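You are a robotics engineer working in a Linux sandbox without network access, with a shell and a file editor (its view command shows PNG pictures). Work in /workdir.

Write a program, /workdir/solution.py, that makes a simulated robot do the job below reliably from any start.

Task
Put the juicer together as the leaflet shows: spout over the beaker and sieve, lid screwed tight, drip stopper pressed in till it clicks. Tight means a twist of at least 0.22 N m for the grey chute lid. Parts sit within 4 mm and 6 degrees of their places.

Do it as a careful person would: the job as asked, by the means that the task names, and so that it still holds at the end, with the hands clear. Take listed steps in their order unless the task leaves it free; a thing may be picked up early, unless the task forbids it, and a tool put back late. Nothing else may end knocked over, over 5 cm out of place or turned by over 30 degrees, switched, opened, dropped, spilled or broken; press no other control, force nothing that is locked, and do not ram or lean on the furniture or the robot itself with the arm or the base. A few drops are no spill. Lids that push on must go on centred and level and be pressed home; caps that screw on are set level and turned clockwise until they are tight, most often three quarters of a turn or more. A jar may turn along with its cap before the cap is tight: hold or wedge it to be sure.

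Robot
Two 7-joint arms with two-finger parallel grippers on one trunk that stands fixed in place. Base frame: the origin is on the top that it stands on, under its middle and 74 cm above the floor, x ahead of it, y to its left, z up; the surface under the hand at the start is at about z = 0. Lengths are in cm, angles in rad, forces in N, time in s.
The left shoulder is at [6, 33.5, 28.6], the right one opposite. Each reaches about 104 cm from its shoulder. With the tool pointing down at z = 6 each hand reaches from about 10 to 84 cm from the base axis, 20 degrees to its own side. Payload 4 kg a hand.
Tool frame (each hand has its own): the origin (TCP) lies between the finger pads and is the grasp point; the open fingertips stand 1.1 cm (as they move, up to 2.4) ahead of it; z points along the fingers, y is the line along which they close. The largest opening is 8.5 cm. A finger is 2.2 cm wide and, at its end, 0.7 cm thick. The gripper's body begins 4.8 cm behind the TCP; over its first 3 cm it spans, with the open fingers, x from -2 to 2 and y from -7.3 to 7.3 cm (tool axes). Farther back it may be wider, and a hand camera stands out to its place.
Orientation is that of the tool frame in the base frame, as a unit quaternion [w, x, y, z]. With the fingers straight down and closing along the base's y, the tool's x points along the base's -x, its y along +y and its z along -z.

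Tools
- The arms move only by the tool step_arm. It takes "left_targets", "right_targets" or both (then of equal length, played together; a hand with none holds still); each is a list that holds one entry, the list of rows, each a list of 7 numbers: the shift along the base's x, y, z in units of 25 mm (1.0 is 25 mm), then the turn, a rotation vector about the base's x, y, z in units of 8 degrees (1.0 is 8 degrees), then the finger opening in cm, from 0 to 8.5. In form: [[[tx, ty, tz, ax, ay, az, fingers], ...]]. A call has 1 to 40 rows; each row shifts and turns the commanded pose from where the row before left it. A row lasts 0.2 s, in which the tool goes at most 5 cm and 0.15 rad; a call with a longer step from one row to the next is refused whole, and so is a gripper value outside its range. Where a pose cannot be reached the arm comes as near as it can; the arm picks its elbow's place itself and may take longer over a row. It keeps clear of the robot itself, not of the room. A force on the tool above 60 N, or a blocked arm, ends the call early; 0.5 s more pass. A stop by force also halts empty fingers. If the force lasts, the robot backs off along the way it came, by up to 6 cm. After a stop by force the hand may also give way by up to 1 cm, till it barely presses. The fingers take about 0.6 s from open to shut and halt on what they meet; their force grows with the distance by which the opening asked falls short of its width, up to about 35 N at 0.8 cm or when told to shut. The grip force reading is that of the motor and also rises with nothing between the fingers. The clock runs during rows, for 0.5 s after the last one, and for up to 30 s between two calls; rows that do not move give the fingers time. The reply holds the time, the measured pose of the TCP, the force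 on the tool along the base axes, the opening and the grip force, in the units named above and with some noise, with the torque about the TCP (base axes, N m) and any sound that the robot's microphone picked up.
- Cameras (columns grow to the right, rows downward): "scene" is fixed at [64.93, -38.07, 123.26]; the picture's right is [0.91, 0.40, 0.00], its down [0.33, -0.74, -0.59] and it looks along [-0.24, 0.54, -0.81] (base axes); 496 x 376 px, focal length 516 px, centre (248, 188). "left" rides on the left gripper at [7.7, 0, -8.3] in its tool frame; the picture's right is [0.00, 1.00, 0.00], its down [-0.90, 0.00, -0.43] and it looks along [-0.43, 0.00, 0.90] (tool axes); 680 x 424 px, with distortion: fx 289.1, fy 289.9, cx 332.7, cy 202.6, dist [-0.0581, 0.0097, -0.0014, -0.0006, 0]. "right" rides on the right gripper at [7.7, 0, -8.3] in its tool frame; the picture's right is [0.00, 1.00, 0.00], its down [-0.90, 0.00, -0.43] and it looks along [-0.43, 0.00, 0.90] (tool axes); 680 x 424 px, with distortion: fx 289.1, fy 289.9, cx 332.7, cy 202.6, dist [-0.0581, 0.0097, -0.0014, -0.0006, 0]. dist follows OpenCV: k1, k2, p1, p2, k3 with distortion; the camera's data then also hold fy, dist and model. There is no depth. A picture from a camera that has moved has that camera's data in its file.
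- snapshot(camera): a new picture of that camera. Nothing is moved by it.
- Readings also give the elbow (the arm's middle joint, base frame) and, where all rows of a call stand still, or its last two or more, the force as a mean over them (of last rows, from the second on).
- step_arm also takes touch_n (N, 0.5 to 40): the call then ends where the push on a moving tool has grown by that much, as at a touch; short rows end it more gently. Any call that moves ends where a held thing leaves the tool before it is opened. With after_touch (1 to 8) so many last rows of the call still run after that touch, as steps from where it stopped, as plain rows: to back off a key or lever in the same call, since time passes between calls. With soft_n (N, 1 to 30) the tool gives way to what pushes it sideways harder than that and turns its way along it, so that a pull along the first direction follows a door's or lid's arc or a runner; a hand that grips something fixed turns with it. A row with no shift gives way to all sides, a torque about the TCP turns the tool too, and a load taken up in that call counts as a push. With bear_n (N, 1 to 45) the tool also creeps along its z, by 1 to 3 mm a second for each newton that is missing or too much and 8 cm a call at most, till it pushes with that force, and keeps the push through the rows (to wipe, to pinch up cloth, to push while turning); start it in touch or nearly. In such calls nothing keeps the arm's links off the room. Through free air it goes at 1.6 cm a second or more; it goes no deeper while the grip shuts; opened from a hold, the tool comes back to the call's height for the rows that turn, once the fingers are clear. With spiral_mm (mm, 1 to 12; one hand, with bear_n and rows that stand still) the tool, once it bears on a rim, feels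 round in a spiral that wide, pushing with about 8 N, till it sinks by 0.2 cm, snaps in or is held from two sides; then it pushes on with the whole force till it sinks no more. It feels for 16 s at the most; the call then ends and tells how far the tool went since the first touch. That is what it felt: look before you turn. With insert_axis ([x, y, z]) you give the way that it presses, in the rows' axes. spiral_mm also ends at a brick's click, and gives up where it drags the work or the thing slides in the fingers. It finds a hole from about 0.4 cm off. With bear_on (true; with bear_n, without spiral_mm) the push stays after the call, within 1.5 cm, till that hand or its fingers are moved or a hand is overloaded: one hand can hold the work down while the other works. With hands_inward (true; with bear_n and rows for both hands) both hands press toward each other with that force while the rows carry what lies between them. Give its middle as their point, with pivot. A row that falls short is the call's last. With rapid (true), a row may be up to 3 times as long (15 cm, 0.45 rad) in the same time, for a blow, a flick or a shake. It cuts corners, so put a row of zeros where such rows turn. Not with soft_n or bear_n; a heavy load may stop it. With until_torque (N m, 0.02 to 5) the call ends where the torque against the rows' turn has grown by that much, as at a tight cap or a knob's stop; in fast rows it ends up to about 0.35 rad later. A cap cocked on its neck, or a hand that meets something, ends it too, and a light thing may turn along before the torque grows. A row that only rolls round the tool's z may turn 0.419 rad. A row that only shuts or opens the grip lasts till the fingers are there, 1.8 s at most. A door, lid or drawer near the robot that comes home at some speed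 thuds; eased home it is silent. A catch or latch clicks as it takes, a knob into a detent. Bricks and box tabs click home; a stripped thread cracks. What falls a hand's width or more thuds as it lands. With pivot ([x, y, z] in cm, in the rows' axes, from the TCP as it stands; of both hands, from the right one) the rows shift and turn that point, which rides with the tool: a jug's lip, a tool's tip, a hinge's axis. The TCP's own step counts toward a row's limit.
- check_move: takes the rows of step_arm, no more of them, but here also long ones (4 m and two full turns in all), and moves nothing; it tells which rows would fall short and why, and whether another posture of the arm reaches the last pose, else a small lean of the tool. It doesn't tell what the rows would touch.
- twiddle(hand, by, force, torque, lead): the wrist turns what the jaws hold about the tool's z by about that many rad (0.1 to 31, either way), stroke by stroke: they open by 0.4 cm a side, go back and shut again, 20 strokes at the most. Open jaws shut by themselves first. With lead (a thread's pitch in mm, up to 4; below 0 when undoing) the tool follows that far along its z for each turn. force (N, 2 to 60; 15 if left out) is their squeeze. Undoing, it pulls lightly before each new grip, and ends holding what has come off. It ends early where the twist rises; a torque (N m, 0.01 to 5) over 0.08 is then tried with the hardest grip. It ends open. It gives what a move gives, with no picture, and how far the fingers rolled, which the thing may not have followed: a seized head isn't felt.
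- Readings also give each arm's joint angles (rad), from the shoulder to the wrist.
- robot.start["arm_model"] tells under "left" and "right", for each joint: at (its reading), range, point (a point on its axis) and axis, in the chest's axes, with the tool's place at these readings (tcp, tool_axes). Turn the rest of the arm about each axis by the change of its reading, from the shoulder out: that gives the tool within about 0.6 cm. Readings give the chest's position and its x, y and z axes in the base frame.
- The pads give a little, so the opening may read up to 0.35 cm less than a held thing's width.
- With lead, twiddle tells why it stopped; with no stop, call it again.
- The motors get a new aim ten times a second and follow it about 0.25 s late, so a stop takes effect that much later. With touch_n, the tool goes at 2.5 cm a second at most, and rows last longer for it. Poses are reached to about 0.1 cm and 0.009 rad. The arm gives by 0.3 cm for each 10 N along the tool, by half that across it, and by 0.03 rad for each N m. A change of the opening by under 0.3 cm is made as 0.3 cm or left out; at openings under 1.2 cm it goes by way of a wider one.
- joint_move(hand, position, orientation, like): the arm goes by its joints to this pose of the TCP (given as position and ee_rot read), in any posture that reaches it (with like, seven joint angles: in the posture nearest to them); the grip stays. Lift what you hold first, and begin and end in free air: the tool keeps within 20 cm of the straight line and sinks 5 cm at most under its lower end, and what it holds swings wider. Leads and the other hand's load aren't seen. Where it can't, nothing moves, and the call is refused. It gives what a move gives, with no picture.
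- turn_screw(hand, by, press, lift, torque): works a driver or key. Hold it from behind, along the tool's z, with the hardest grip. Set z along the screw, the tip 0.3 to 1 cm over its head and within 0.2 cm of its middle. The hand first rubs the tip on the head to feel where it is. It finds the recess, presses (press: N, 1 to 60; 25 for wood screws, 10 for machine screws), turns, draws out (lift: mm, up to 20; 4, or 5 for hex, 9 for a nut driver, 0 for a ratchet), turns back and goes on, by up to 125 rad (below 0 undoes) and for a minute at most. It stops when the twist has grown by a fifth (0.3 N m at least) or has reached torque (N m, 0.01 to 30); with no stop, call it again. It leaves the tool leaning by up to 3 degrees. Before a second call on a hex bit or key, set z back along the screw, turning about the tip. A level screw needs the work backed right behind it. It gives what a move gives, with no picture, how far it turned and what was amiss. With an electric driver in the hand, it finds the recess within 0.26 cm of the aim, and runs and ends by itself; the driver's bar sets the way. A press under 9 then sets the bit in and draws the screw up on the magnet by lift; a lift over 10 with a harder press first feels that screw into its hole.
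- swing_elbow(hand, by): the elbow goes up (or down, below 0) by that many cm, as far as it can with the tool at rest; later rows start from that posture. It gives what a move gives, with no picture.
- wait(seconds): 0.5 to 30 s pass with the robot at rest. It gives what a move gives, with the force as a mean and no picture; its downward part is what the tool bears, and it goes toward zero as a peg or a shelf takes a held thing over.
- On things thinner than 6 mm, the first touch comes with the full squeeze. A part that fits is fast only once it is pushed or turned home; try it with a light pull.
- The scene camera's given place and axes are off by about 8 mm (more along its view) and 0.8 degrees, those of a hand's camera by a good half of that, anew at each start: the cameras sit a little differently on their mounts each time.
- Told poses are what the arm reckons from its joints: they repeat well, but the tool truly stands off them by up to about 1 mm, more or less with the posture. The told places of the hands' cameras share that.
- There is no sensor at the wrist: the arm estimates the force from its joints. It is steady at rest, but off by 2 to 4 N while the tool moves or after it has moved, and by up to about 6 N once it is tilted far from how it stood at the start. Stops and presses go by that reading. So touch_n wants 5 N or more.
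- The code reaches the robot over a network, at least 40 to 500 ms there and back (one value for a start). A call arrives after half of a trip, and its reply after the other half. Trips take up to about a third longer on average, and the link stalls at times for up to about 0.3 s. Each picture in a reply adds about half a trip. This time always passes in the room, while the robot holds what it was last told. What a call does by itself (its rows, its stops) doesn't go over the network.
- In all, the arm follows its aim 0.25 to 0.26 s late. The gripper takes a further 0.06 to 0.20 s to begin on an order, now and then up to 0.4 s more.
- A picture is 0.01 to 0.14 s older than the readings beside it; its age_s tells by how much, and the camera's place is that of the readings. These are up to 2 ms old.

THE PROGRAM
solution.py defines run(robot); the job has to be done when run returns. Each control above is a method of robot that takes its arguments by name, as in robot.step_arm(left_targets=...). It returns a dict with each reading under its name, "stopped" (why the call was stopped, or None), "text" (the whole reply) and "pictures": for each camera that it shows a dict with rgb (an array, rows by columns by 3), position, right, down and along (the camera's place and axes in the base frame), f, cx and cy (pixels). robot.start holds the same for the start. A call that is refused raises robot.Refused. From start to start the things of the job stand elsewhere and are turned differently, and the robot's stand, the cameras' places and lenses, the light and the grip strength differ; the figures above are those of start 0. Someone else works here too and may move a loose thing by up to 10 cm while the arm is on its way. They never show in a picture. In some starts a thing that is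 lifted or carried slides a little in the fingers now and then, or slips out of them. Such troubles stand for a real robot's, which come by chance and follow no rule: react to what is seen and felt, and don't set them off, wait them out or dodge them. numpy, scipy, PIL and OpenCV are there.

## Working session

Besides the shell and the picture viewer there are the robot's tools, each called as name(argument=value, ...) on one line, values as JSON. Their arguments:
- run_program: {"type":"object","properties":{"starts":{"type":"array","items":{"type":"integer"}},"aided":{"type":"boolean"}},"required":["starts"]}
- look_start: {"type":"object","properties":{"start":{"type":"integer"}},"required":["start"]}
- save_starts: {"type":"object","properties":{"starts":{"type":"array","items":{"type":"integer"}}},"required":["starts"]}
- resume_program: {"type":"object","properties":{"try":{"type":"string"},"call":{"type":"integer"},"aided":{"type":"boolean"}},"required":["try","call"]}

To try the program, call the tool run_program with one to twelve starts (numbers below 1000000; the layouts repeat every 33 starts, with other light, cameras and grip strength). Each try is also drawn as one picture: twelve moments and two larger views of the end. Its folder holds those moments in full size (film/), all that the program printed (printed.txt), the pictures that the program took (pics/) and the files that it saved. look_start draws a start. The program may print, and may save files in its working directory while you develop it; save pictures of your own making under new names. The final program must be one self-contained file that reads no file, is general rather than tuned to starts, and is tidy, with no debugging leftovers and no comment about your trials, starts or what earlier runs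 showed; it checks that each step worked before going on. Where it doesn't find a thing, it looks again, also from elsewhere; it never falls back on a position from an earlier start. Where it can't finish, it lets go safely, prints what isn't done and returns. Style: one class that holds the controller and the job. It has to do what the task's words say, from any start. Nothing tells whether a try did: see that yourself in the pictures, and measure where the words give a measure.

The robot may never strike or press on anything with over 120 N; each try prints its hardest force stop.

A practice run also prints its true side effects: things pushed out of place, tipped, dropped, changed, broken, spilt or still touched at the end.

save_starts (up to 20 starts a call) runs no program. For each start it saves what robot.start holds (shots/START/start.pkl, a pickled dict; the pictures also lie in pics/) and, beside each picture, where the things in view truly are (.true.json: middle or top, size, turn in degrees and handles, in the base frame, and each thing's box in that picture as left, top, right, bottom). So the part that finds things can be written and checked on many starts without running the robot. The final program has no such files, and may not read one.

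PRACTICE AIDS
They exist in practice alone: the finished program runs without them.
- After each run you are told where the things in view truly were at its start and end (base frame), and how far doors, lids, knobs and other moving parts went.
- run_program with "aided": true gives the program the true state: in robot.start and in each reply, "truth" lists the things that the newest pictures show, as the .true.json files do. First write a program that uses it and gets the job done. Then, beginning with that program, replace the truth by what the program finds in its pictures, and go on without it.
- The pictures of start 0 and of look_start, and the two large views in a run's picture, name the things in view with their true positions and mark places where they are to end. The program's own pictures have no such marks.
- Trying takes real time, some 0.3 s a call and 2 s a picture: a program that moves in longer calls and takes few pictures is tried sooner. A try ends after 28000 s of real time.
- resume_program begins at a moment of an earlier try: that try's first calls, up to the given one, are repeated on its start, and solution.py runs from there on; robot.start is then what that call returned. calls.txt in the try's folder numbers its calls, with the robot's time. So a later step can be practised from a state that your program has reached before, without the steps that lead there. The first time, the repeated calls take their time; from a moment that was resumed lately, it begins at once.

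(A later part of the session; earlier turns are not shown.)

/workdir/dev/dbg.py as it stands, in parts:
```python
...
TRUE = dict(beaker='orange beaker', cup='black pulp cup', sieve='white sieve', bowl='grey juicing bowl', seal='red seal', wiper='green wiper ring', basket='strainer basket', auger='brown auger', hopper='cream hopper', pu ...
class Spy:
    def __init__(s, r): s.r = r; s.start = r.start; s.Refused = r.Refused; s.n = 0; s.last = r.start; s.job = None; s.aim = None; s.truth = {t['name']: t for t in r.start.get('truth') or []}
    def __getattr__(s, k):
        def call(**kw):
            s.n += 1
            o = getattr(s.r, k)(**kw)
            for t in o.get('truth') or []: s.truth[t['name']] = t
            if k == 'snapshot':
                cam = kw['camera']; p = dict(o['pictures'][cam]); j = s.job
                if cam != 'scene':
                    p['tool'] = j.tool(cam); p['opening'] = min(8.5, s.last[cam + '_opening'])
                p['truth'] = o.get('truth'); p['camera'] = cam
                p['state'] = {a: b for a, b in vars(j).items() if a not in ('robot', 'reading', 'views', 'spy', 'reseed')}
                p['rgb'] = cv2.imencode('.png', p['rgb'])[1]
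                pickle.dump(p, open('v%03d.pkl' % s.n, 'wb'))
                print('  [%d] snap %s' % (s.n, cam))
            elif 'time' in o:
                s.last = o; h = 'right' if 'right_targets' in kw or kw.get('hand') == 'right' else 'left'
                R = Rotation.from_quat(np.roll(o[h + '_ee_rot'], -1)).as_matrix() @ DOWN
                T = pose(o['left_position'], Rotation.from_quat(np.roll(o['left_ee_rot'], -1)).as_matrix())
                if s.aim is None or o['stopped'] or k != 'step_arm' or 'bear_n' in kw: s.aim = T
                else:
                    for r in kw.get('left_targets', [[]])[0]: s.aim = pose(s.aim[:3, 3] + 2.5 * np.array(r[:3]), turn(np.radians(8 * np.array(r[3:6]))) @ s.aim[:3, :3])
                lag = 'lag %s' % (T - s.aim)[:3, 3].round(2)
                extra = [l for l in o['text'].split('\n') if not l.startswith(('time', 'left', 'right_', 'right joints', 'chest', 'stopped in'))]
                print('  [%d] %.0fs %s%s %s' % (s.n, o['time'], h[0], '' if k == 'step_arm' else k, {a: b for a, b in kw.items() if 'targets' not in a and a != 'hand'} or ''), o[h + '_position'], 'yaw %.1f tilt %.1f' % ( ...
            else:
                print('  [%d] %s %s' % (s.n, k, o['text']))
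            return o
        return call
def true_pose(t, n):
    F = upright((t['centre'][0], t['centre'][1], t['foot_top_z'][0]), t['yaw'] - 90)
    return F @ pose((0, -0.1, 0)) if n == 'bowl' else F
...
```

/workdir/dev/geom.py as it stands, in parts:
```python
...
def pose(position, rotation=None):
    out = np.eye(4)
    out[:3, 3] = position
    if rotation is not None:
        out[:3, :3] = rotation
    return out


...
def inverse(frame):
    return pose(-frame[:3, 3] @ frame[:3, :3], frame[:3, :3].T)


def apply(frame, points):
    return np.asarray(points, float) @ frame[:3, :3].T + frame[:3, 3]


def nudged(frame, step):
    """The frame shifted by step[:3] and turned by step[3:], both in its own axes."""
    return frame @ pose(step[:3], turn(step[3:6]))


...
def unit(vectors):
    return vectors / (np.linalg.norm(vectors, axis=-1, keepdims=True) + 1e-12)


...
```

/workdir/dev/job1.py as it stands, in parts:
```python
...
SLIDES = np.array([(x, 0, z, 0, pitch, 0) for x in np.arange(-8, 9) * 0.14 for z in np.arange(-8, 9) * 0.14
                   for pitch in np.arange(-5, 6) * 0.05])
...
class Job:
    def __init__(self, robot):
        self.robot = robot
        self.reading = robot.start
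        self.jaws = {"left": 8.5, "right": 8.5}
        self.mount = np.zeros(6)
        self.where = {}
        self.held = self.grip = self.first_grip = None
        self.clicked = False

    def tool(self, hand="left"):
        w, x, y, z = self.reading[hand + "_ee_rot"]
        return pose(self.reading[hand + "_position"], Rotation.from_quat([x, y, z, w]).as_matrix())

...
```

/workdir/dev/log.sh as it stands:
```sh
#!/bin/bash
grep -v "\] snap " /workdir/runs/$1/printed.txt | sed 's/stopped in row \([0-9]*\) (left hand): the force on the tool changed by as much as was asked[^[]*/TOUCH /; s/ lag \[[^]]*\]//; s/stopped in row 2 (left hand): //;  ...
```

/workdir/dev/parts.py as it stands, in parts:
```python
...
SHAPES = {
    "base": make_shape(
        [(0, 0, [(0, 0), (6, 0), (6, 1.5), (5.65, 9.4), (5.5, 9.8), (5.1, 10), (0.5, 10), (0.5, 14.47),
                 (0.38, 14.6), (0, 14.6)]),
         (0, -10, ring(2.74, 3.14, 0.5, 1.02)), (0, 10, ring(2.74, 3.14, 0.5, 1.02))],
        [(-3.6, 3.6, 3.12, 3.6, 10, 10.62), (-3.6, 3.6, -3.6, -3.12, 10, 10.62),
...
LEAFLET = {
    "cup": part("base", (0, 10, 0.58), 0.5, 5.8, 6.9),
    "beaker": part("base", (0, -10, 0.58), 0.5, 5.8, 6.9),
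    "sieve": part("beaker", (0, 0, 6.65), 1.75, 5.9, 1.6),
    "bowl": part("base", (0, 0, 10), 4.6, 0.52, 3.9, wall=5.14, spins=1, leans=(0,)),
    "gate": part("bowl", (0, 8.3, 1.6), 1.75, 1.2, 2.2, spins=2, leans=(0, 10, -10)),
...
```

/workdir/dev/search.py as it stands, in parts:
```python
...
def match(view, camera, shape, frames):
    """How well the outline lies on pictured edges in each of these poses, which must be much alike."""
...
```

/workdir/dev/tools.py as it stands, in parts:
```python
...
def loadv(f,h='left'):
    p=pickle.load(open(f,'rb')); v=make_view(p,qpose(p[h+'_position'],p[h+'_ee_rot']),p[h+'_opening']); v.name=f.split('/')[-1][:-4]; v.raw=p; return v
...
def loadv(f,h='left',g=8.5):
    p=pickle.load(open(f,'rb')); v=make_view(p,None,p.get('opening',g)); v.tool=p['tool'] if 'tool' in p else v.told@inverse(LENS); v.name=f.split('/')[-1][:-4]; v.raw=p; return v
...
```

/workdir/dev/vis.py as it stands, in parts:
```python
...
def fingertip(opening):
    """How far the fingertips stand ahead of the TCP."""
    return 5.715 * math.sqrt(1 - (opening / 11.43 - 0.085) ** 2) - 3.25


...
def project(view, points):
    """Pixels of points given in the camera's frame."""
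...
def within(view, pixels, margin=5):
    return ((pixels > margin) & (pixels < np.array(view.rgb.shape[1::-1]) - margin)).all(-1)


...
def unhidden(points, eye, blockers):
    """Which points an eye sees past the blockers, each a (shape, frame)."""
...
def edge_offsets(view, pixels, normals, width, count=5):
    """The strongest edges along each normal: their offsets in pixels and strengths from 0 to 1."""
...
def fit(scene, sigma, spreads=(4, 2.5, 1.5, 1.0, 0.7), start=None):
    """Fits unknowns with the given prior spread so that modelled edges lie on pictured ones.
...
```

View /workdir/runs/015_start0/film.png

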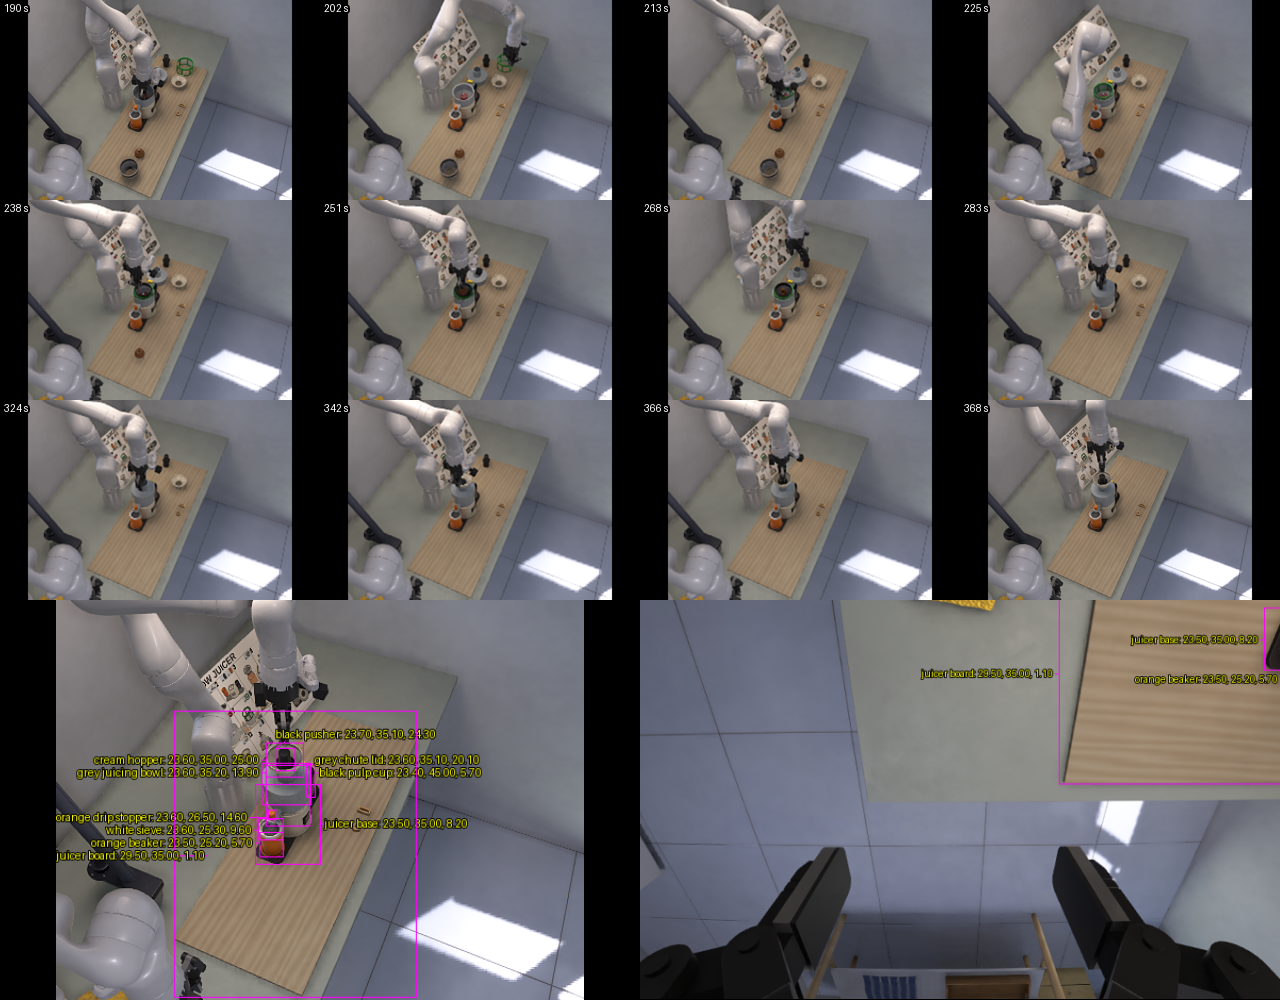

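```bash
cd /workdir && grep -n "SLID" runs/011_start21/printed.txt runs/011_start0/printed.txt runs/012_start0/printed.txt runs/013_start0/printed.txt | cut -c1-200; dev/log.sh 011_start21 200 | sed -n 1,110p
```

```text
runs/011_start21/printed.txt:33:   grip cup [-0.25 -0.05 -0.09] [ 0.1  0.3 -0.1] 0.53 | loose [-0.03 -0.01 -0.55] [-0.1 -0.7  0. ] 0.85 SLID
runs/011_start21/printed.txt:215:   grip seal [-0.24 -0.09 -0.05] [ 0.1  0.  -0. ] 0.39 | loose [ 0.02 -0.05 -0.66] [  0.5 -10.2   0. ] 0.75 SLID
runs/011_start21/printed.txt:226:   grip seal [ 0.03  0.   -0.05] [ 0.  -0.3  0. ] 0.62 | loose [ 0.04 -0.    0.02] [-0.6 -8.1 -0.1] 0.8 SLID
runs/011_start0/printed.txt:210:   grip seal [ 0.05 -0.03 -0.  ] [-0.  -0.2  0. ] 0.28 | loose [ 0.07 -0.03 -1.2 ] [-0.5 -9.6 -0. ] 0.71 SLID
runs/011_start0/printed.txt:221:   grip seal [ 0.08  0.01 -0.06] [-0.  -0.4 -0. ] 0.58 | loose [0.   0.01 0.03] [ 0.4 -7.8  0.1] 0.73 SLID
  [1] 3s r  [35.06, -24.92, 35.05] yaw -0.1 tilt 0.2 F [0.0, 0.3, 1.0] Mz -0.01 g 8.52 0.1 j4 1.75 j7 2.87  
  [2] 9s l  [29.1, 65.05, 33.27] yaw 179.8 tilt 16.1 F [-0.9, -1.5, -0.1] Mz 0.01 g 8.52 0.1 j4 1.71 j7 1.28  
  [4] 12s l  [29.08, 34.93, 33.25] yaw -179.5 tilt 15.7 F [-0.4, -1.6, -1.4] Mz -0.03 g 8.52 0.1 j4 2.10 j7 0.37  
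  [6] 16s l  [29.2, 4.91, 33.27] yaw 179.7 tilt 16.0 F [-0.4, -0.8, -1.1] Mz 0.01 g 8.52 0.0 j4 1.76 j7 -0.56  
  [8] 19s l  [24.19, 30.95, 25.0] yaw 100.2 tilt 5.0 F [0.7, -2.2, 0.4] Mz 0.03 g 8.52 0.0 j4 2.24 j7 1.20  
  [10] 23s l  [31.58, 34.99, 19.28] yaw -179.9 tilt 34.9 F [2.8, -1.7, -0.7] Mz -0.04 g 8.52 0.0 j4 1.80 j7 -0.01  
  [12] 25s l  [31.34, 34.98, 30.88] yaw 180.0 tilt 5.2 F [-1.6, -2.0, -0.1] Mz -0.24 g 8.52 0.1 j4 1.90 j7 0.08  
  [14] 28s l  [24.7, 38.54, 23.92] yaw -110.1 tilt 5.0 F [0.5, -1.8, 0.2] Mz 0.06 g 8.52 0.0 j4 2.23 j7 -0.79  
  [16] 32s l  [26.93, 32.22, 23.86] yaw -39.9 tilt 30.4 F [0.2, -2.5, -1.2] Mz -0.24 g 8.52 0.0 j4 1.97 j7 -3.00  
mount [-0.166 -0.026  0.106 -0.009  0.002  0.004] base [23.514 35.001  0.978] 0.1263262149582445 [0.85 0.74 0.82 0.82 0.85]
cup plan 0.0 0.02 lean -10 yaws -135 -120
  [18] 38s l  [41.93, 51.81, 20.79] yaw -135.3 tilt 10.1 F [-1.0, -0.8, 0.4] Mz 0.05 g 7.44 0.1 j4 1.61 j7 -0.51  
   fit cup [-0.026  0.013 -0.04 ] [-0.  0.  0.] [0.63] -> [41.73 51.71  0.94]
  [20] 39s l  [41.78, 51.75, 12.26] yaw -134.8 tilt 10.3 F [0.0, -3.2, 0.9] Mz 0.08 g 7.44 0.0 j4 1.74 j7 -0.57  
   fit cup [ 0.016 -0.003  0.065] [-0.  0.  0.] [0.59 0.62] -> [41.71 51.7   1.  ]
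  [22] 41s l {'touch_n': 8} [41.8, 51.85, 9.83] yaw -134.8 tilt 9.8 F [-1.2, -1.7, 1.3] Mz 0.06 g 7.44 0.1 j4 1.77 j7 -0.58  
  [23] 43s l  [41.8, 51.85, 9.84] yaw -134.8 tilt 9.8 F [-1.2, -1.4, 1.1] Mz 0.02 g 5.56 40.8 j4 1.77 j7 -0.58  
   grip cup [ 0.03  0.02 -0.02] [-0.1  0.2  0.1] 0.68 | loose [ 0.03  0.02 -0.02] [-0.1  0.2  0. ] 0.68 
  [25] 45s l  [41.76, 51.83, 12.82] yaw -134.8 tilt 9.7 F [-0.7, -1.4, 0.2] Mz -0.14 g 5.56 40.7 j4 1.74 j7 -0.56  
  [26] 48s l  [23.54, 45.13, 11.55] yaw -120.1 tilt 10.0 F [0.1, -2.2, 2.4] Mz -0.03 g 5.56 39.8 j4 2.35 j7 -0.56  
   grip cup [-0.25 -0.05 -0.09] [ 0.1  0.3 -0.1] 0.53 | loose [-0.03 -0.01 -0.55] [-0.1 -0.7  0. ] 0.85 SLID
   fit base [ 0.002 -0.051  0.009] [ 0.03  0.01 -0.  ] [0.45] -> [23.51 34.95  0.99]
   off [-0.01  0.05  0.61] [-0.1  0.8 -0.5]
  [28] 49s l  [23.52, 45.01, 10.9] yaw -119.5 tilt 9.6 F [-0.5, -1.3, -0.1] Mz 0.04 g 5.56 39.8 j4 2.37 j7 -0.58  
   grip cup [-0.02 -0.01  0.02] [ 0. -0. -0.] 0.82 | loose [-0.02 -0.01  0.02] [ 0. -0. -0.] 0.82 
   fit base [-0.001 -0.048  0.006] [ 0.02  0.01 -0.  ] [0.48] -> [23.51 34.96  0.98]
   off [ 0.01  0.   -0.06] [0.2 0.4 0.1]
  [30] 51s l {'touch_n': 7} [23.54, 45.01, 9.89] yaw -119.5 tilt 8.9 F [-0.7, -1.7, 0.9] Mz 0.05 g 5.56 39.8 j4 2.39 j7 -0.62 TOUCH 
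   short 0.04
   grip cup [ 0.05  0.01 -0.04] [-0.  0.  0.] 0.8 | loose [ 0.06  0.01 -0.06] [ 0.   0.1 -0. ] 0.81 
  [32] 52s l  [23.54, 45.01, 9.88] yaw -119.5 tilt 8.9 F [-0.7, -1.3, 0.5] Mz 0.05 g 6.44 0.1 j4 2.39 j7 -0.62  
  [33] 54s l  [23.54, 45.01, 16.99] yaw -119.5 tilt 8.8 F [0.9, -2.2, 0.2] Mz -0.22 g 6.44 0.0 j4 2.27 j7 -0.44  
   fit cup [-0.061  0.009  0.065] [ 0.05  0.26 -0.  ] [0.8] -> [23.61 45.11  1.62]
   RESULT cup [0.12 0.11 0.07] 0.7 -119.9 0.8
   TRUTH {'name': 'black pulp cup', 'centre': [23.5, 45.0, 5.7], 'size': [5.8, 5.8, 8.4], 'yaw': 105.0, 'tilt': 0, 'foot_top_z': [1.5, 9.9]}
beaker plan 0.0 0.14 lean -10 yaws 165 120
  [35] 58s l  [41.14, 17.38, 20.77] yaw 165.1 tilt 10.3 F [-0.7, -1.4, 0.1] Mz -0.14 g 7.44 0.1 j4 1.67 j7 -0.56  
   fit beaker [-0.015 -0.034 -0.   ] [ 0. -0. -0.] [0.83] -> [41.02 17.53  0.98]
  [37] 59s l  [41.14, 17.53, 12.27] yaw 165.1 tilt 9.9 F [1.3, -1.9, -0.4] Mz -0.1 g 7.44 0.0 j4 1.80 j7 -0.64  
   fit beaker [-0.002 -0.013  0.013] [ 0.  0. -0.] [0.83 0.8 ] -> [41.03 17.54  0.99]
  [39] 61s l {'touch_n': 8} [41.14, 17.54, 9.77] yaw 164.8 tilt 10.1 F [0.5, -1.0, 0.8] Mz 0.1 g 7.44 0.0 j4 1.82 j7 -0.66  
  [40] 63s l  [41.21, 17.59, 9.8] yaw 164.8 tilt 10.0 F [1.0, -1.7, 0.8] Mz 0.07 g 5.56 40.4 j4 1.82 j7 -0.66  
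   grip beaker [-0.01  0.03 -0.06] [-0.5  0.   0.4] 0.76 | loose [-0.    0.03 -0.07] [-0.7 -0.   0.1] 0.79 
  [42] 64s l  [41.24, 17.58, 12.82] yaw 164.8 tilt 10.1 F [-0.5, -1.7, -1.3] Mz -0.22 g 5.56 40.3 j4 1.79 j7 -0.62  
  [43] 68s l  [23.53, 24.84, 11.33] yaw 120.3 tilt 10.0 F [0.0, -0.2, -0.4] Mz 0.09 g 5.56 40.9 j4 2.42 j7 -0.26  
   grip beaker [ 0.01 -0.02 -0.05] [-0.1  0.1  0.1] 0.84 | loose [ 0.02 -0.02 -0.07] [-0.2  0.1  0. ] 0.84 
   fit base [-0.034  0.065  0.004] [-0.02  0.02 -0.02] [0.55] -> [23.48 35.06  0.98]
   off [-0.07 -0.08 -0.02] [-0.2 -0.1  0. ]
  [45] 70s l {'touch_n': 7} [23.64, 24.92, 10.39] yaw 120.4 tilt 9.9 F [-1.8, -0.7, 0.6] Mz 0.02 g 5.56 40.5 j4 2.43 j7 -0.29 TOUCH 
   short 0.13
   grip beaker [ 0.03 -0.01 -0.05] [-0.1  0.1  0.1] 0.81 | loose [ 0.05 -0.01 -0.07] [-0.2  0.2  0. ] 0.85 
  [47] 71s l  [23.64, 24.92, 10.39] yaw 120.4 tilt 9.9 F [-1.6, -0.7, 0.1] Mz 0.01 g 6.36 0.0 j4 2.43 j7 -0.29  
  [48] 73s l  [23.62, 24.87, 17.34] yaw 120.4 tilt 9.8 F [-0.7, 0.1, -1.9] Mz -0.21 g 6.36 0.1 j4 2.30 j7 0.06  
   fit beaker [0.035 0.004 0.031] [-0.37 -0.16  0.  ] [0.87] -> [23.53 25.03  1.59]
   RESULT beaker [-0.    0.03  0.03] 0.0 120.1 0.87
   TRUTH {'name': 'orange beaker', 'centre': [23.5, 25.0, 5.7], 'size': [5.8, 5.8, 8.4], 'yaw': 45.0, 'tilt': 0, 'foot_top_z': [1.5, 9.9]}
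sieve plan 0.07 2.22 lean -10 yaws -135 120
  [50] 77s l  [41.12, 26.62, 15.54] yaw -135.2 tilt 10.1 F [-0.3, 1.3, 0.6] Mz 0.17 g 7.57 0.0 j4 1.91 j7 -1.08  
   fit sieve [-0.087  0.014  0.033] [ 0. -0. -0.] [0.94] -> [41.07 26.55  1.01]
  [52] 79s l  [41.11, 26.68, 6.77] yaw -135.2 tilt 10.1 F [-0.8, -0.2, 0.4] Mz 0.04 g 7.57 0.0 j4 2.01 j7 -1.15  
   fit sieve [-0.    -0.019  0.067] [-0.  0.  0.] [0.9  0.82] -> [41.06 26.56  1.08]
  [54] 80s l {'touch_n': 8} [41.14, 26.64, 4.61] yaw -134.8 tilt 9.6 F [0.5, -0.8, 0.0] Mz -0.06 g 7.57 0.1 j4 2.03 j7 -1.21  
  [55] 82s l  [41.19, 26.66, 4.61] yaw -134.8 tilt 9.6 F [-0.3, -0.4, 0.9] Mz -0.06 g 5.68 40.2 j4 2.02 j7 -1.21  
   grip sieve [-0.04  0.04  0.04] [-0.  0.  0.] 0.8 | loose [-0.06  0.04  0.07] [-0.1 -0.2  0. ] 0.82 
  [57] 84s l  [41.16, 26.64, 7.61] yaw -134.7 tilt 9.6 F [0.4, -1.7, -1.8] Mz -0.16 g 5.68 40.6 j4 2.00 j7 -1.18  
  [58] 87s l  [23.73, 24.91, 14.14] yaw 120.4 tilt 9.7 F [-0.5, -2.0, 0.1] Mz -0.02 g 5.68 40.5 j4 2.36 j7 -0.09  
   grip sieve [-0.04 -0.01 -0.02] [ 0.  -0.2 -0. ] 0.82 | loose [-0.04 -0.01 -0.02] [ 0.1 -0.2 -0. ] 0.82 
   fit beaker [-0.004 -0.006  0.002] [ 0.01  0.01 -0.  ] [0.76] -> [23.54 25.02  1.56]
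   off [0.06 0.09 0.03] [ 0.4  0.3 -0. ]
  [60] 91s l {'touch_n': 7} [23.65, 24.84, 11.83] yaw 120.4 tilt 9.5 F [0.0, -4.3, 1.6] Mz 0.05 g 5.68 40.6 j4 2.40 j7 -0.21 TOUCH 
   short 0.08
   grip sieve [ 0.   -0.03 -0.01] [ 0. -0. -0.] 0.82 | loose [ 0.01 -0.03 -0.02] [ 0.1  0.1 -0. ] 0.82 
  [62] 92s l  [23.65, 24.83, 11.83] yaw 120.4 tilt 9.5 F [0.3, -4.1, 0.4] Mz 0.06 g 6.53 0.0 j4 2.40 j7 -0.21  
  [63] 93s l  [23.71, 24.75, 18.82] yaw 120.6 tilt 9.4 F [0.5, -0.6, -0.3] Mz -0.26 g 6.53 0.1 j4 2.27 j7 0.13  
   fit sieve [-0.038 -0.031  0.105] [ 0.01 -0.14 -0.  ] [0.96] -> [23.59 25.    8.31]
   RESULT sieve [-0.05 -0.04  0.11] 0.1 -0.0 0.96
   TRUTH {'name': 'white sieve', 'centre': [23.5, 25.0, 9.6], 'size': [5.9, 5.9, 2.9], 'yaw': -15.0, 'tilt': 0, 'foot_top_z': [8.1, 11.0]}
bowl plan 0.12 0.11 lean 0 yaws 180 -180
  [65] 96s l  [19.98, 11.7, 18.37] yaw 179.8 tilt 0.2 F [0.4, -0.9, 0.3] Mz -0.04 g 2.12 0.0 j4 2.23 j7 -1.15  
   fit bowl [ 0.062 -0.001  0.007] [-0.    0.    0.18] [0.76] -> [20.06  6.5   0.98]
  [67] 98s l  [20.01, 11.57, 10.42] yaw -179.8 tilt 0.3 F [-1.0, -0.8, 0.0] Mz 0.07 g 2.12 0.0 j4 2.37 j7 -1.53  
   fit bowl [-0.001 -0.006  0.054] [-0.   -0.   -0.05] [0.75 0.74] -> [20.06  6.49  1.04]
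  [69] 100s l {'touch_n': 8} [20.06, 11.62, 7.38] yaw -179.7 tilt 0.3 F [-0.4, -3.0, 0.6] Mz 0.04 g 2.12 0.0 j4 2.42 j7 -1.64  
  [70] 101s l  [20.04, 11.62, 7.38] yaw -179.8 tilt 0.3 F [-1.3, -2.7, 0.4] Mz -0.05 g 0.52 39.5 j4 2.42 j7 -1.64  
   grip bowl [-0.02 -0.04  0.01] [-0.   0.1  0. ] 0.71 | loose [-0.02 -0.04  0.02] [-0.1  0.2  0. ] 0.72 
  [72] 103s l  [20.08, 11.67, 10.4] yaw -179.7 tilt 0.2 F [0.0, -3.4, -0.9] Mz -0.23 g 0.52 39.2 j4 2.38 j7 -1.53  
  [73] 107s l  [23.51, 40.12, 22.48] yaw 179.7 tilt 0.4 F [-0.7, -0.8, -1.9] Mz 0.06 g 0.52 39.7 j4 2.30 j7 0.47  
   grip bowl [ 0.03  0.08 -0.  ] [-0.  -0.  -0.5] 0.66 | loose [ 0.03  0.08 -0.01] [ 0.  -0.  -0.6] 0.66 
   fit base [ 0.001 -0.085  0.001] [0.   0.01 0.01] [0.74] -> [23.51 34.92  0.98]
   off [-0.02 -0.   -0.05] [ 0.1 -0.1 -0.1]
  [75] 112s l {'touch_n': 7} [23.49, 40.15, 17.41] yaw 179.7 tilt 0.5 F [0.4, -1.8, -0.1] Mz 0.04 g 0.52 39.6 j4 2.42 j7 0.41 TOUCH 
   short 0.04
   grip bowl [ 0.04  0.06 -0.01] [-0.3  0.  -0.5] 0.62 | loose [ 0.04  0.05 -0.  ] [-0.4  0.1 -0.5] 0.62 
  [77] 113s l  [23.49, 40.16, 17.41] yaw 179.8 tilt 0.5 F [0.2, -1.7, 1.7] Mz 0.03 g 1.4 0.0 j4 2.42 j7 0.41  
  [78] 115s l  [23.46, 40.12, 24.4] yaw 179.8 tilt 0.4 F [0.5, -1.9, -0.1] Mz -0.11 g 1.4 0.1 j4 2.25 j7 0.46  
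   fit bowl [-0.005  0.02   0.017] [-0.19 -0.07  0.15] [0.69] -> [23.49 35.   10.99]
   RESULT bowl [-0.03 -0.    0.02] 0.0 -0.2 0.69
   TRUTH {'name': 'grey juicing bowl', 'centre': [23.5, 35.1, 13.9], 'size': [19.8, 10.8, 6.0], 'yaw': 90.0, 'tilt': 0, 'foot_top_z': [10.9, 16.9]}
gate plan 0.05 2.28 lean 0 yaws 180 180
  [80] 118s l  [41.06, 45.31, 16.53] yaw 179.8 tilt 0.4 F [0.1, -2.0, 0.4] Mz -0.05 g 2.79 0.1 j4 1.95 j7 0.25  
   fit gate [ 0.034  0.022 -0.008] [-0.  -0.   1.1] [0.79] -> [40.97 45.28  0.97]
  [82] 120s l  [40.95, 45.26, 8.03] yaw -178.6 tilt 0.4 F [1.3, -0.2, 0.9] Mz -0.1 g 2.79 0.1 j4 2.08 j7 0.16  
   fit gate [ 0.004 -0.031 -0.028] [ 0.   0.  -0.2] [0.72 0.68] -> [40.96 45.31  0.94]
  [84] 122s l {'touch_n': 8} [40.92, 45.31, 5.58] yaw -179.1 tilt 0.3 F [2.2, -0.7, 1.1] Mz 0.1 g 2.79 0.1 j4 2.09 j7 0.14  
  [85] 123s l  [40.92, 45.32, 5.6] yaw -179.1 tilt 0.3 F [2.1, -0.4, 1.3] Mz 0.1 g 1.2 41.3 j4 2.09 j7 0.14  
   grip gate [ 0.07  0.01 -0.  ] [-0.1  0.2  0.2] 0.64 | loose [ 0.15 -0.   -0.19] [-0.4  8.3  0.4] 0.7 
  [87] 124s l  [40.91, 45.29, 8.66] yaw -179.1 tilt 0.2 F [-0.6, -0.9, 1.4] Mz -0.21 g 1.2 40.7 j4 2.06 j7 0.17  
  [88] 127s l  [23.42, 43.3, 19.49] yaw -179.7 tilt 0.6 F [-0.1, -1.9, -0.7] Mz 0.01 g 1.2 41.3 j4 2.35 j7 0.54  
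   grip gate [-0.07  0.04  0.  ] [-0.1 -0.1 -0.1] 0.76 | loose [-0.02  0.03 -0.13] [-0.3  8.   0. ] 0.79 
   fit bowl [-0.056 -0.058  0.01 ] [-0.03  0.   -0.4 ] [0.56] -> [23.44 34.94 10.99]
```

```bash
cd /workdir && cat > /tmp/hand.py <<'E'
exec(open('/workdir/dev/tools.py').read())
exec(open('/workdir/dev/search.py').read())
exec(open('/workdir/dev/job1.py').read())
src=open('/workdir/dev/dbg.py').read(); exec(src[:src.index('class Spy')]); exec(src[src.index('def true_pose'):])
import copy
_outline=outline
def outline(shape, eye):
    return shape.trace if getattr(shape,'trace',None) is not None else _outline(shape, eye)
def traced(view, camera, shape, frame, blockers):
    points, tangents, contour = outline(shape, apply(inverse(frame), camera[:3, 3]))
    local = inverse(camera) @ frame
    seen = apply(local, points)
    pixels = project(view, seen)
    normals = unit(project(view, apply(local, points + 0.01 * tangents)) - pixels)[:, ::-1] * (1, -1)
    offsets, strengths = edge_offsets(view, pixels, normals, 4)
    votes = strengths * np.exp(-0.5 * (offsets / 2.5) ** 2)
    offset = np.take_along_axis(offsets, votes.argmax(1)[:, None], 1)
    clear = within(view,pixels) & unhidden(apply(frame, points), camera[:3, 3], [(view.hand, view.tool)] + blockers)
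    move = (normals * offset * seen[:, 2:] / view.focal) @ local[:2, :3]
    good = clear & (votes.max(1) > 0.3)
    keep = good | ~clear
    out=copy.copy(shape); out.trace=((points + move*good[:,None])[keep], tangents[keep], contour[keep])
    return out
def hyps(view,name,first,shape,others):
    camera=view.cam
    pads = pose((0, 0, fingertip(LEAFLET[name].width) - 0.8))
    curve = np.array([0, 0, 0, 0, 0, 1 / first[1, 3] if LEAFLET[name].wall else 0])
    grip = lambda x: nudged(pads, x + x[0] * curve) @ inverse(pads) @ first
    scene = lambda x: [(view, camera, shape, view.tool @ grip(x), others)]
    x, (share,) = fit(scene, (0.1, 0.08, 0.04, 0.005, 0.007, 0.01))
    sc=match(view, camera, shape, view.tool @ np.array([grip(x) for x in SLIDES]))
    flat=SLIDES[:,4]==0
    r1=SLIDES[flat][np.argmax(sc[flat])]; r2=SLIDES[np.argmax(sc)]
    a=max((fit(scene,(0.5,0.1,0.5,0.01,0.007,0.02),start=s) for s in (x,r1)),key=lambda r:r[1])
    b=max((fit(scene,(0.5,0.1,0.5,0.02,0.1,0.02),start=s) for s in (x,r2)),key=lambda r:r[1])
    f=lambda x,s:'[%5.2f %5.2f %5.2f p%5.1f] %.2f'%(x[0],x[1],x[2],math.degrees(x[4]),s)
    return grip(x), ' | '.join([f(x,share),f(a[0],a[1][0]),f(b[0],b[1][0])])
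for run in sys.argv[1:]:
    cur=None
    for f in sorted(glob.glob('/workdir/runs/%s/v*.pkl'%run)):
        v=loadv(f); st=v.state
        if not st or not st['held']: cur=None; continue
        name=st['held']; others=[(SHAPES[n],F) for n,F in st['where'].items() if n!=name]
        t=[t for t in v.raw['truth'] if t['name']==TRUE[name]]
        tr=apply(inverse(v.tool),t[0]['centre']) if t else np.full(3,np.nan)
        if cur!=name:
            cur=name; first,txt=hyps(v,name,st['first_grip'],SHAPES[name],others); tr0=tr
            sh=traced(v,v.cam,SHAPES[name],v.tool@first,others); print(run,v.name,name,'first',txt); continue
        print('  ',v.name,'true',(tr-tr0).round(2),t and t[0]['tilt'],'\n        model',hyps(v,name,first,SHAPES[name],others)[1],'\n        trace',hyps(v,name,first,sh,others)[1])
E
python3 /tmp/hand.py 015_start0 011_start21 2>&1 | cut -c1-150
```

```text
015_start0 v007 auger first [-0.01  0.04  0.01 p -0.0] 0.80 | [-0.61  0.02  0.61 p -0.6] 0.68 | [-0.34  0.04  0.33 p -6.4] 0.77
   v010 true [ 0.01 -0.02 -0.01] 0 
        model [ 0.04  0.08 -0.02 p  0.2] 0.69 | [-0.48  0.06  0.28 p -0.5] 0.75 | [-0.22  0.06  0.09 p -3.9] 0.81 
        trace [ 0.05  0.06 -0.05 p  0.3] 0.69 | [-0.61  0.02  0.51 p -0.0] 0.70 | [-0.23  0.05  0.04 p -5.6] 0.74
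   v012 true [ 0.   -0.02 -0.03] 4 
        model [ 0.04  0.09 -0.02 p  0.2] 0.69 | [-0.49  0.06  0.39 p -0.4] 0.73 | [-0.23  0.07  0.13 p -3.6] 0.78 
        trace [ 0.07  0.07 -0.04 p  0.2] 0.74 | [-0.41  0.06  0.30 p -0.4] 0.74 | [-0.31  0.06  0.21 p -1.6] 0.76
   v015 true [-0.04  0.04 -0.07] 0 
        model [-0.09  0.05  0.07 p -0.7] 0.74 | [-0.20  0.04  0.21 p -0.1] 0.78 | [ 0.14  0.06 -0.18 p -5.6] 0.82 
        trace [-0.23  0.03  0.04 p -0.7] 0.72 | [-0.27  0.01  0.30 p -0.1] 0.78 | [-0.19  0.02  0.20 p -2.4] 0.82
015_start0 v025 lid first [ 0.03  0.05  0.01 p -0.0] 0.80 | [ 0.03  0.05  0.01 p -0.0] 0.80 | [ 0.03  0.05  0.01 p -0.0] 0.80
   v028 true [ 0.04 -0.01  0.02] 0 
        model [ 0.01  0.00  0.00 p  0.0] 0.71 | [ 0.01  0.00  0.01 p  0.0] 0.71 | [ 0.01 -0.00  0.01 p  0.1] 0.71 
        trace [ 0.01  0.00  0.01 p  0.0] 0.74 | [ 0.01 -0.00  0.01 p  0.0] 0.74 | [ 0.01 -0.00  0.01 p  0.0] 0.74
   v030 true [0.1  0.01 0.01] 0 
        model [ 0.02 -0.02 -0.01 p  0.3] 0.78 | [ 0.02 -0.02 -0.01 p  0.3] 0.77 | [ 0.02 -0.02 -0.00 p  0.4] 0.78 
        trace [ 0.02 -0.02 -0.01 p  0.3] 0.79 | [ 0.02 -0.02 -0.01 p  0.3] 0.80 | [ 0.02 -0.02 -0.00 p  0.4] 0.80
015_start0 v041 hopper first [-0.00  0.05  0.00 p -0.1] 0.79 | [-0.00  0.05  0.01 p -0.1] 0.80 | [ 0.01  0.05  0.02 p -0.1] 0.80
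   v044 true [ 0.05 -0.03 -0.04] 0 
        model [ 0.00 -0.02 -0.00 p -0.2] 0.76 | [ 0.02 -0.02 -0.01 p -0.2] 0.77 | [ 0.01 -0.02 -0.01 p -0.2] 0.76 
        trace [ 0.00 -0.02 -0.01 p -0.2] 0.83 | [ 0.05 -0.02 -0.02 p -0.2] 0.84 | [ 0.02 -0.02 -0.03 p -0.2] 0.83
   v046 true [ 0.07 -0.03 -0.07] 1 
        model [-0.01 -0.04 -0.05 p -0.3] 0.74 | [-0.05 -0.03 -0.05 p -0.2] 0.77 | [-0.04 -0.03 -0.03 p -0.3] 0.75 
        trace [-0.01 -0.04 -0.05 p -0.3] 0.82 | [-0.14 -0.03 -0.06 p -0.2] 0.83 | [-0.21 -0.03 -0.05 p -0.3] 0.83
015_start0 v056 pusher first [-0.02  0.04  0.01 p  0.3] 0.71 | [-0.03  0.05  0.02 p  0.4] 0.74 | [-0.05  0.06  0.04 p  0.6] 0.74
   v059 true [ 0.07 -0.06  0.04] 0 
        model [-0.01  0.01  0.00 p  0.3] 0.68 | [-0.01  0.02  0.00 p  0.3] 0.68 | [-0.03  0.02  0.03 p  0.5] 0.68 
        trace [-0.02  0.01  0.01 p  0.2] 0.81 | [-0.02  0.00  0.02 p  0.2] 0.81 | [-0.04  0.00  0.03 p  0.4] 0.81
   v061 true [ 0.02 -0.01  0.02] 1 
        model [-0.03  0.00 -0.01 p -0.0] 0.75 | [-0.02  0.00 -0.02 p -0.0] 0.75 | [ 0.02  0.01 -0.05 p -0.9] 0.75 
        trace [-0.03 -0.00 -0.01 p  0.0] 0.84 | [-0.03 -0.01 -0.02 p -0.0] 0.84 | [-0.02 -0.01 -0.02 p -0.1] 0.84
011_start21 v024 cup first [ 0.03  0.02 -0.02 p  0.2] 0.68 | [ 0.03  0.02 -0.02 p  0.1] 0.68 | [ 0.03  0.02 -0.02 p  0.2] 0.68
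   v027 true [-0.05  0.01 -0.59] 1 
        model [-0.25 -0.05 -0.09 p  0.3] 0.53 | [-0.03 -0.01 -0.55 p -0.7] 0.85 | [-0.03 -0.01 -0.55 p -0.7] 0.85 
        trace [-0.25 -0.05 -0.08 p  0.4] 0.53 | [-0.03 -0.01 -0.55 p -0.6] 0.83 | [-0.03 -0.01 -0.55 p -0.8] 0.83
   v029 true [-0.04  0.   -0.54] 0 
        model [-0.26 -0.05 -0.09 p  0.2] 0.53 | [-0.05 -0.02 -0.53 p -0.6] 0.82 | [-0.05 -0.02 -0.53 p -0.7] 0.82 
        trace [-0.26 -0.06 -0.08 p  0.4] 0.53 | [-0.05 -0.02 -0.52 p -0.6] 0.82 | [-0.05 -0.02 -0.52 p -0.7] 0.82
   v031 true [-0.02 -0.04 -0.56] 0 
        model [ 0.01  0.00 -0.04 p  0.3] 0.60 | [ 0.03 -0.01 -0.61 p -0.5] 0.81 | [ 0.03 -0.01 -0.61 p -0.7] 0.81 
        trace [-0.01  0.01 -0.04 p  0.4] 0.59 | [ 0.02 -0.01 -0.60 p -0.6] 0.81 | [ 0.02 -0.01 -0.60 p -0.8] 0.82
011_start21 v041 beaker first [-0.01  0.03 -0.06 p  0.0] 0.76 | [ 0.00  0.03 -0.07 p  0.0] 0.79 | [-0.00  0.03 -0.07 p -0.0] 0.79
   v044 true [-0.04 -0.03 -0.07] 0 
        model [ 0.01 -0.02 -0.05 p  0.1] 0.84 | [ 0.02 -0.02 -0.07 p  0.1] 0.83 | [ 0.02 -0.02 -0.07 p  0.1] 0.84 
        trace [-0.00 -0.02 -0.03 p  0.1] 0.85 | [ 0.00 -0.02 -0.04 p  0.1] 0.85 | [ 0.00 -0.02 -0.04 p  0.2] 0.85
   v046 true [ 0.08 -0.12 -0.02] 0 
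        model [ 0.03 -0.01 -0.05 p  0.1] 0.81 | [ 0.04 -0.01 -0.07 p  0.1] 0.84 | [ 0.05 -0.01 -0.07 p  0.2] 0.85 
        trace [ 0.02 -0.01 -0.03 p  0.1] 0.85 | [ 0.02 -0.01 -0.04 p  0.1] 0.86 | [ 0.02 -0.01 -0.04 p  0.1] 0.86
011_start21 v056 sieve first [-0.04  0.04  0.04 p  0.0] 0.80 | [-0.06  0.04  0.06 p -0.1] 0.82 | [-0.06  0.04  0.07 p -0.2] 0.82
   v059 true [ 0.1  -0.05  0.01] 0 
        model [-0.04 -0.01 -0.02 p -0.2] 0.82 | [-0.03 -0.01 -0.03 p -0.1] 0.81 | [-0.04 -0.01 -0.02 p -0.2] 0.82 
        trace [-0.02 -0.01 -0.03 p -0.1] 0.84 | [-0.01 -0.01 -0.05 p  0.0] 0.84 | [-0.01 -0.01 -0.05 p  0.0] 0.84
   v061 true [0.1 0.  0. ] 0 
        model [ 0.00 -0.03 -0.01 p -0.0] 0.82 | [ 0.01 -0.03 -0.02 p  0.0] 0.82 | [ 0.01 -0.03 -0.02 p  0.1] 0.82 
        trace [ 0.00 -0.03 -0.02 p -0.0] 0.83 | [ 0.01 -0.03 -0.02 p  0.0] 0.83 | [ 0.01 -0.02 -0.03 p  0.0] 0.84
011_start21 v071 bowl first [-0.02 -0.04  0.01 p  0.1] 0.71 | [-0.02 -0.04  0.02 p  0.1] 0.71 | [-0.02 -0.04  0.02 p  0.2] 0.72
   v074 true [0.08 0.09 0.01] 0 
        model [ 0.03  0.08 -0.00 p -0.0] 0.66 | [ 0.03  0.08 -0.01 p -0.0] 0.66 | [ 0.03  0.08 -0.01 p -0.0] 0.66 
        trace [ 0.03  0.08 -0.02 p -0.1] 0.79 | [ 0.04  0.08 -0.02 p -0.1] 0.79 | [ 0.04  0.08 -0.02 p -0.1] 0.79
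   v076 true [ 0.11  0.06 -0.01] 0 
        model [ 0.04  0.06 -0.01 p  0.0] 0.62 | [ 0.04  0.05 -0.01 p  0.1] 0.62 | [ 0.04  0.05 -0.00 p  0.1] 0.62 
        trace [ 0.03  0.06 -0.02 p  0.0] 0.73 | [ 0.03  0.05 -0.02 p  0.0] 0.74 | [ 0.03  0.05 -0.02 p  0.0] 0.74
011_start21 v086 gate first [ 0.07  0.01 -0.00 p  0.2] 0.64 | [ 0.19 -0.00 -0.13 p  0.2] 0.69 | [ 0.15 -0.00 -0.19 p  8.3] 0.70
   v089 true [ 0.01 -0.01 -0.01] 0 
        model [-0.07  0.04  0.00 p -0.1] 0.76 | [-0.10  0.04  0.04 p -0.1] 0.77 | [-0.02  0.03 -0.13 p  8.0] 0.79 
        trace [-0.06  0.04  0.00 p  0.1] 0.86 | [-0.08  0.04  0.02 p  0.1] 0.87 | [-0.02  0.04 -0.08 p  5.3] 0.88
   v091 true [ 0.01  0.02 -0.04] 0 
        model [ 0.07  0.02 -0.04 p  0.1] 0.79 | [ 0.14  0.01 -0.13 p  0.2] 0.81 | [ 0.22  0.01 -0.32 p  9.5] 0.63 
        trace [-0.04  0.03  0.03 p  0.0] 0.89 | [-0.09  0.03  0.10 p  0.0] 0.89 | [-0.03  0.03 -0.05 p  7.7] 0.80
011_start21 v101 stopper first [-0.03  0.00  0.01 p -0.3] 0.81 | [-0.06  0.01  0.04 p -0.2] 0.81 | [ 0.08 -0.00 -0.10 p -3.6] 0.87
   v104 true [ 0.01  0.03 -0.05] 0 
        model [ 0.05  0.03 -0.00 p -0.0] 0.74 | [ 0.07  0.03 -0.03 p -0.1] 0.76 | [ 0.10  0.03 -0.05 p -0.7] 0.78 
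        trace [ 0.06  0.04 -0.01 p  0.2] 0.73 | [ 0.10  0.03 -0.06 p  0.2] 0.75 | [ 0.04  0.03 -0.01 p  1.8] 0.79
   v106 true [ 0.05  0.05 -0.04] 1 
        model [ 0.05  0.01 -0.01 p  0.0] 0.82 | [ 0.09  0.01 -0.06 p -0.0] 0.83 | [ 0.10  0.01 -0.08 p -0.6] 0.83 
        trace [ 0.04  0.01 -0.01 p  0.1] 0.85 | [ 0.09  0.01 -0.07 p  0.0] 0.85 | [ 0.03  0.01 -0.02 p  2.8] 0.86
011_start21 v123 seal first [-0.10  0.10  0.02 p -0.1] 0.67 | [-0.18  0.09  0.14 p -0.4] 0.69 | [-0.29  0.07  0.31 p -2.1] 0.74
   v126 true [-0.05  0.01  0.04] 0 
        model [-0.06 -0.06  0.01 p -0.5] 0.69 | [-0.08 -0.07  0.03 p -0.6] 0.69 | [-0.21 -0.07  0.24 p -2.4] 0.75 
        trace [-0.02 -0.03 -0.04 p -0.3] 0.81 | [ 0.01 -0.03 -0.10 p -0.1] 0.81 | [ 0.00 -0.04 -0.09 p -0.3] 0.82
   v129 true [-0.26 -0.02 -0.59] 10 
        model [-0.24 -0.09 -0.05 p  0.0] 0.39 | [-0.20 -0.08 -0.13 p  0.1] 0.39 | [ 0.02 -0.05 -0.66 p-10.2] 0.75 
        trace [-0.26 -0.07 -0.04 p -0.2] 0.40 | [ 0.65 -0.04 -1.55 p -0.5] 0.50 | [ 0.19 -0.03 -0.92 p -8.8] 0.64
   v131 true [-0.24  0.05 -0.57] 0 
        model [-0.27 -0.05 -0.07 p -0.2] 0.33 | [ 0.17  0.04 -1.17 p -0.1] 0.53 | [ 0.01 -0.03 -0.68 p-10.7] 0.77 
        trace [-0.28 -0.06 -0.06 p -0.2] 0.36 | [-0.62 -0.02 -0.47 p -0.0] 0.47 | [ 0.12 -0.02 -0.86 p -9.5] 0.62
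   v134 true [-0.19  0.07 -0.59] 8 
        model [-0.21 -0.10  0.00 p  0.2] 0.45 | [-0.53 -0.04 -0.55 p -0.0] 0.53 | [ 0.15 -0.06 -0.63 p-18.2] 0.79 
        trace [-0.03 -0.05 -0.02 p -0.0] 0.30 | [-0.48 -0.02 -0.63 p  0.1] 0.50 | [ 0.20 -0.07 -0.71 p-17.4] 0.67
   v136 true [-0.18 -0.02 -0.56] 8 
        model [-0.18 -0.12 -0.00 p  0.3] 0.44 | [-0.53 -0.06 -0.53 p -0.0] 0.51 | [ 0.14 -0.09 -0.60 p-18.1] 0.83 
        trace [-0.02 -0.06 -0.04 p -0.2] 0.30 | [-0.48 -0.03 -0.61 p  0.1] 0.50 | [ 0.20 -0.09 -0.72 p-16.8] 0.69
   v138 true [-0.2  -0.07 -0.6 ] 9 
        model [-0.01 -0.07 -0.02 p -0.3] 0.33 | [-0.35 -0.09 -0.72 p  0.3] 0.51 | [ 0.21 -0.08 -0.60 p-20.5] 0.84 
        trace [-0.10 -0.04 -0.01 p  0.2] 0.41 | [-0.34 -0.05 -0.71 p -0.0] 0.46 | [ 0.29 -0.08 -0.73 p-19.0] 0.68
   v140 true [-0.21 -0.08 -0.58] 9 
        model [-0.01 -0.07 -0.03 p -0.1] 0.30 | [-0.37 -0.07 -0.73 p  0.1] 0.52 | [ 0.19 -0.09 -0.63 p-20.7] 0.84 
        trace [-0.17 -0.09 -0.01 p  0.2] 0.44 | [ 0.22 -0.01 -1.27 p -0.1] 0.56 | [ 0.24 -0.10 -0.73 p-19.1] 0.68
   v142 true [-0.24  0.02 -0.6 ] 9 
        model [-0.01 -0.04 -0.04 p -0.3] 0.33 | [-0.40 -0.03 -0.64 p -0.1] 0.53 | [ 0.19 -0.06 -0.58 p-20.8] 0.83 
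        trace [-0.04 -0.07 -0.04 p -0.2] 0.39 | [-0.36 -0.01 -0.70 p  0.1] 0.50 | [ 0.25 -0.07 -0.68 p-19.3] 0.67
```

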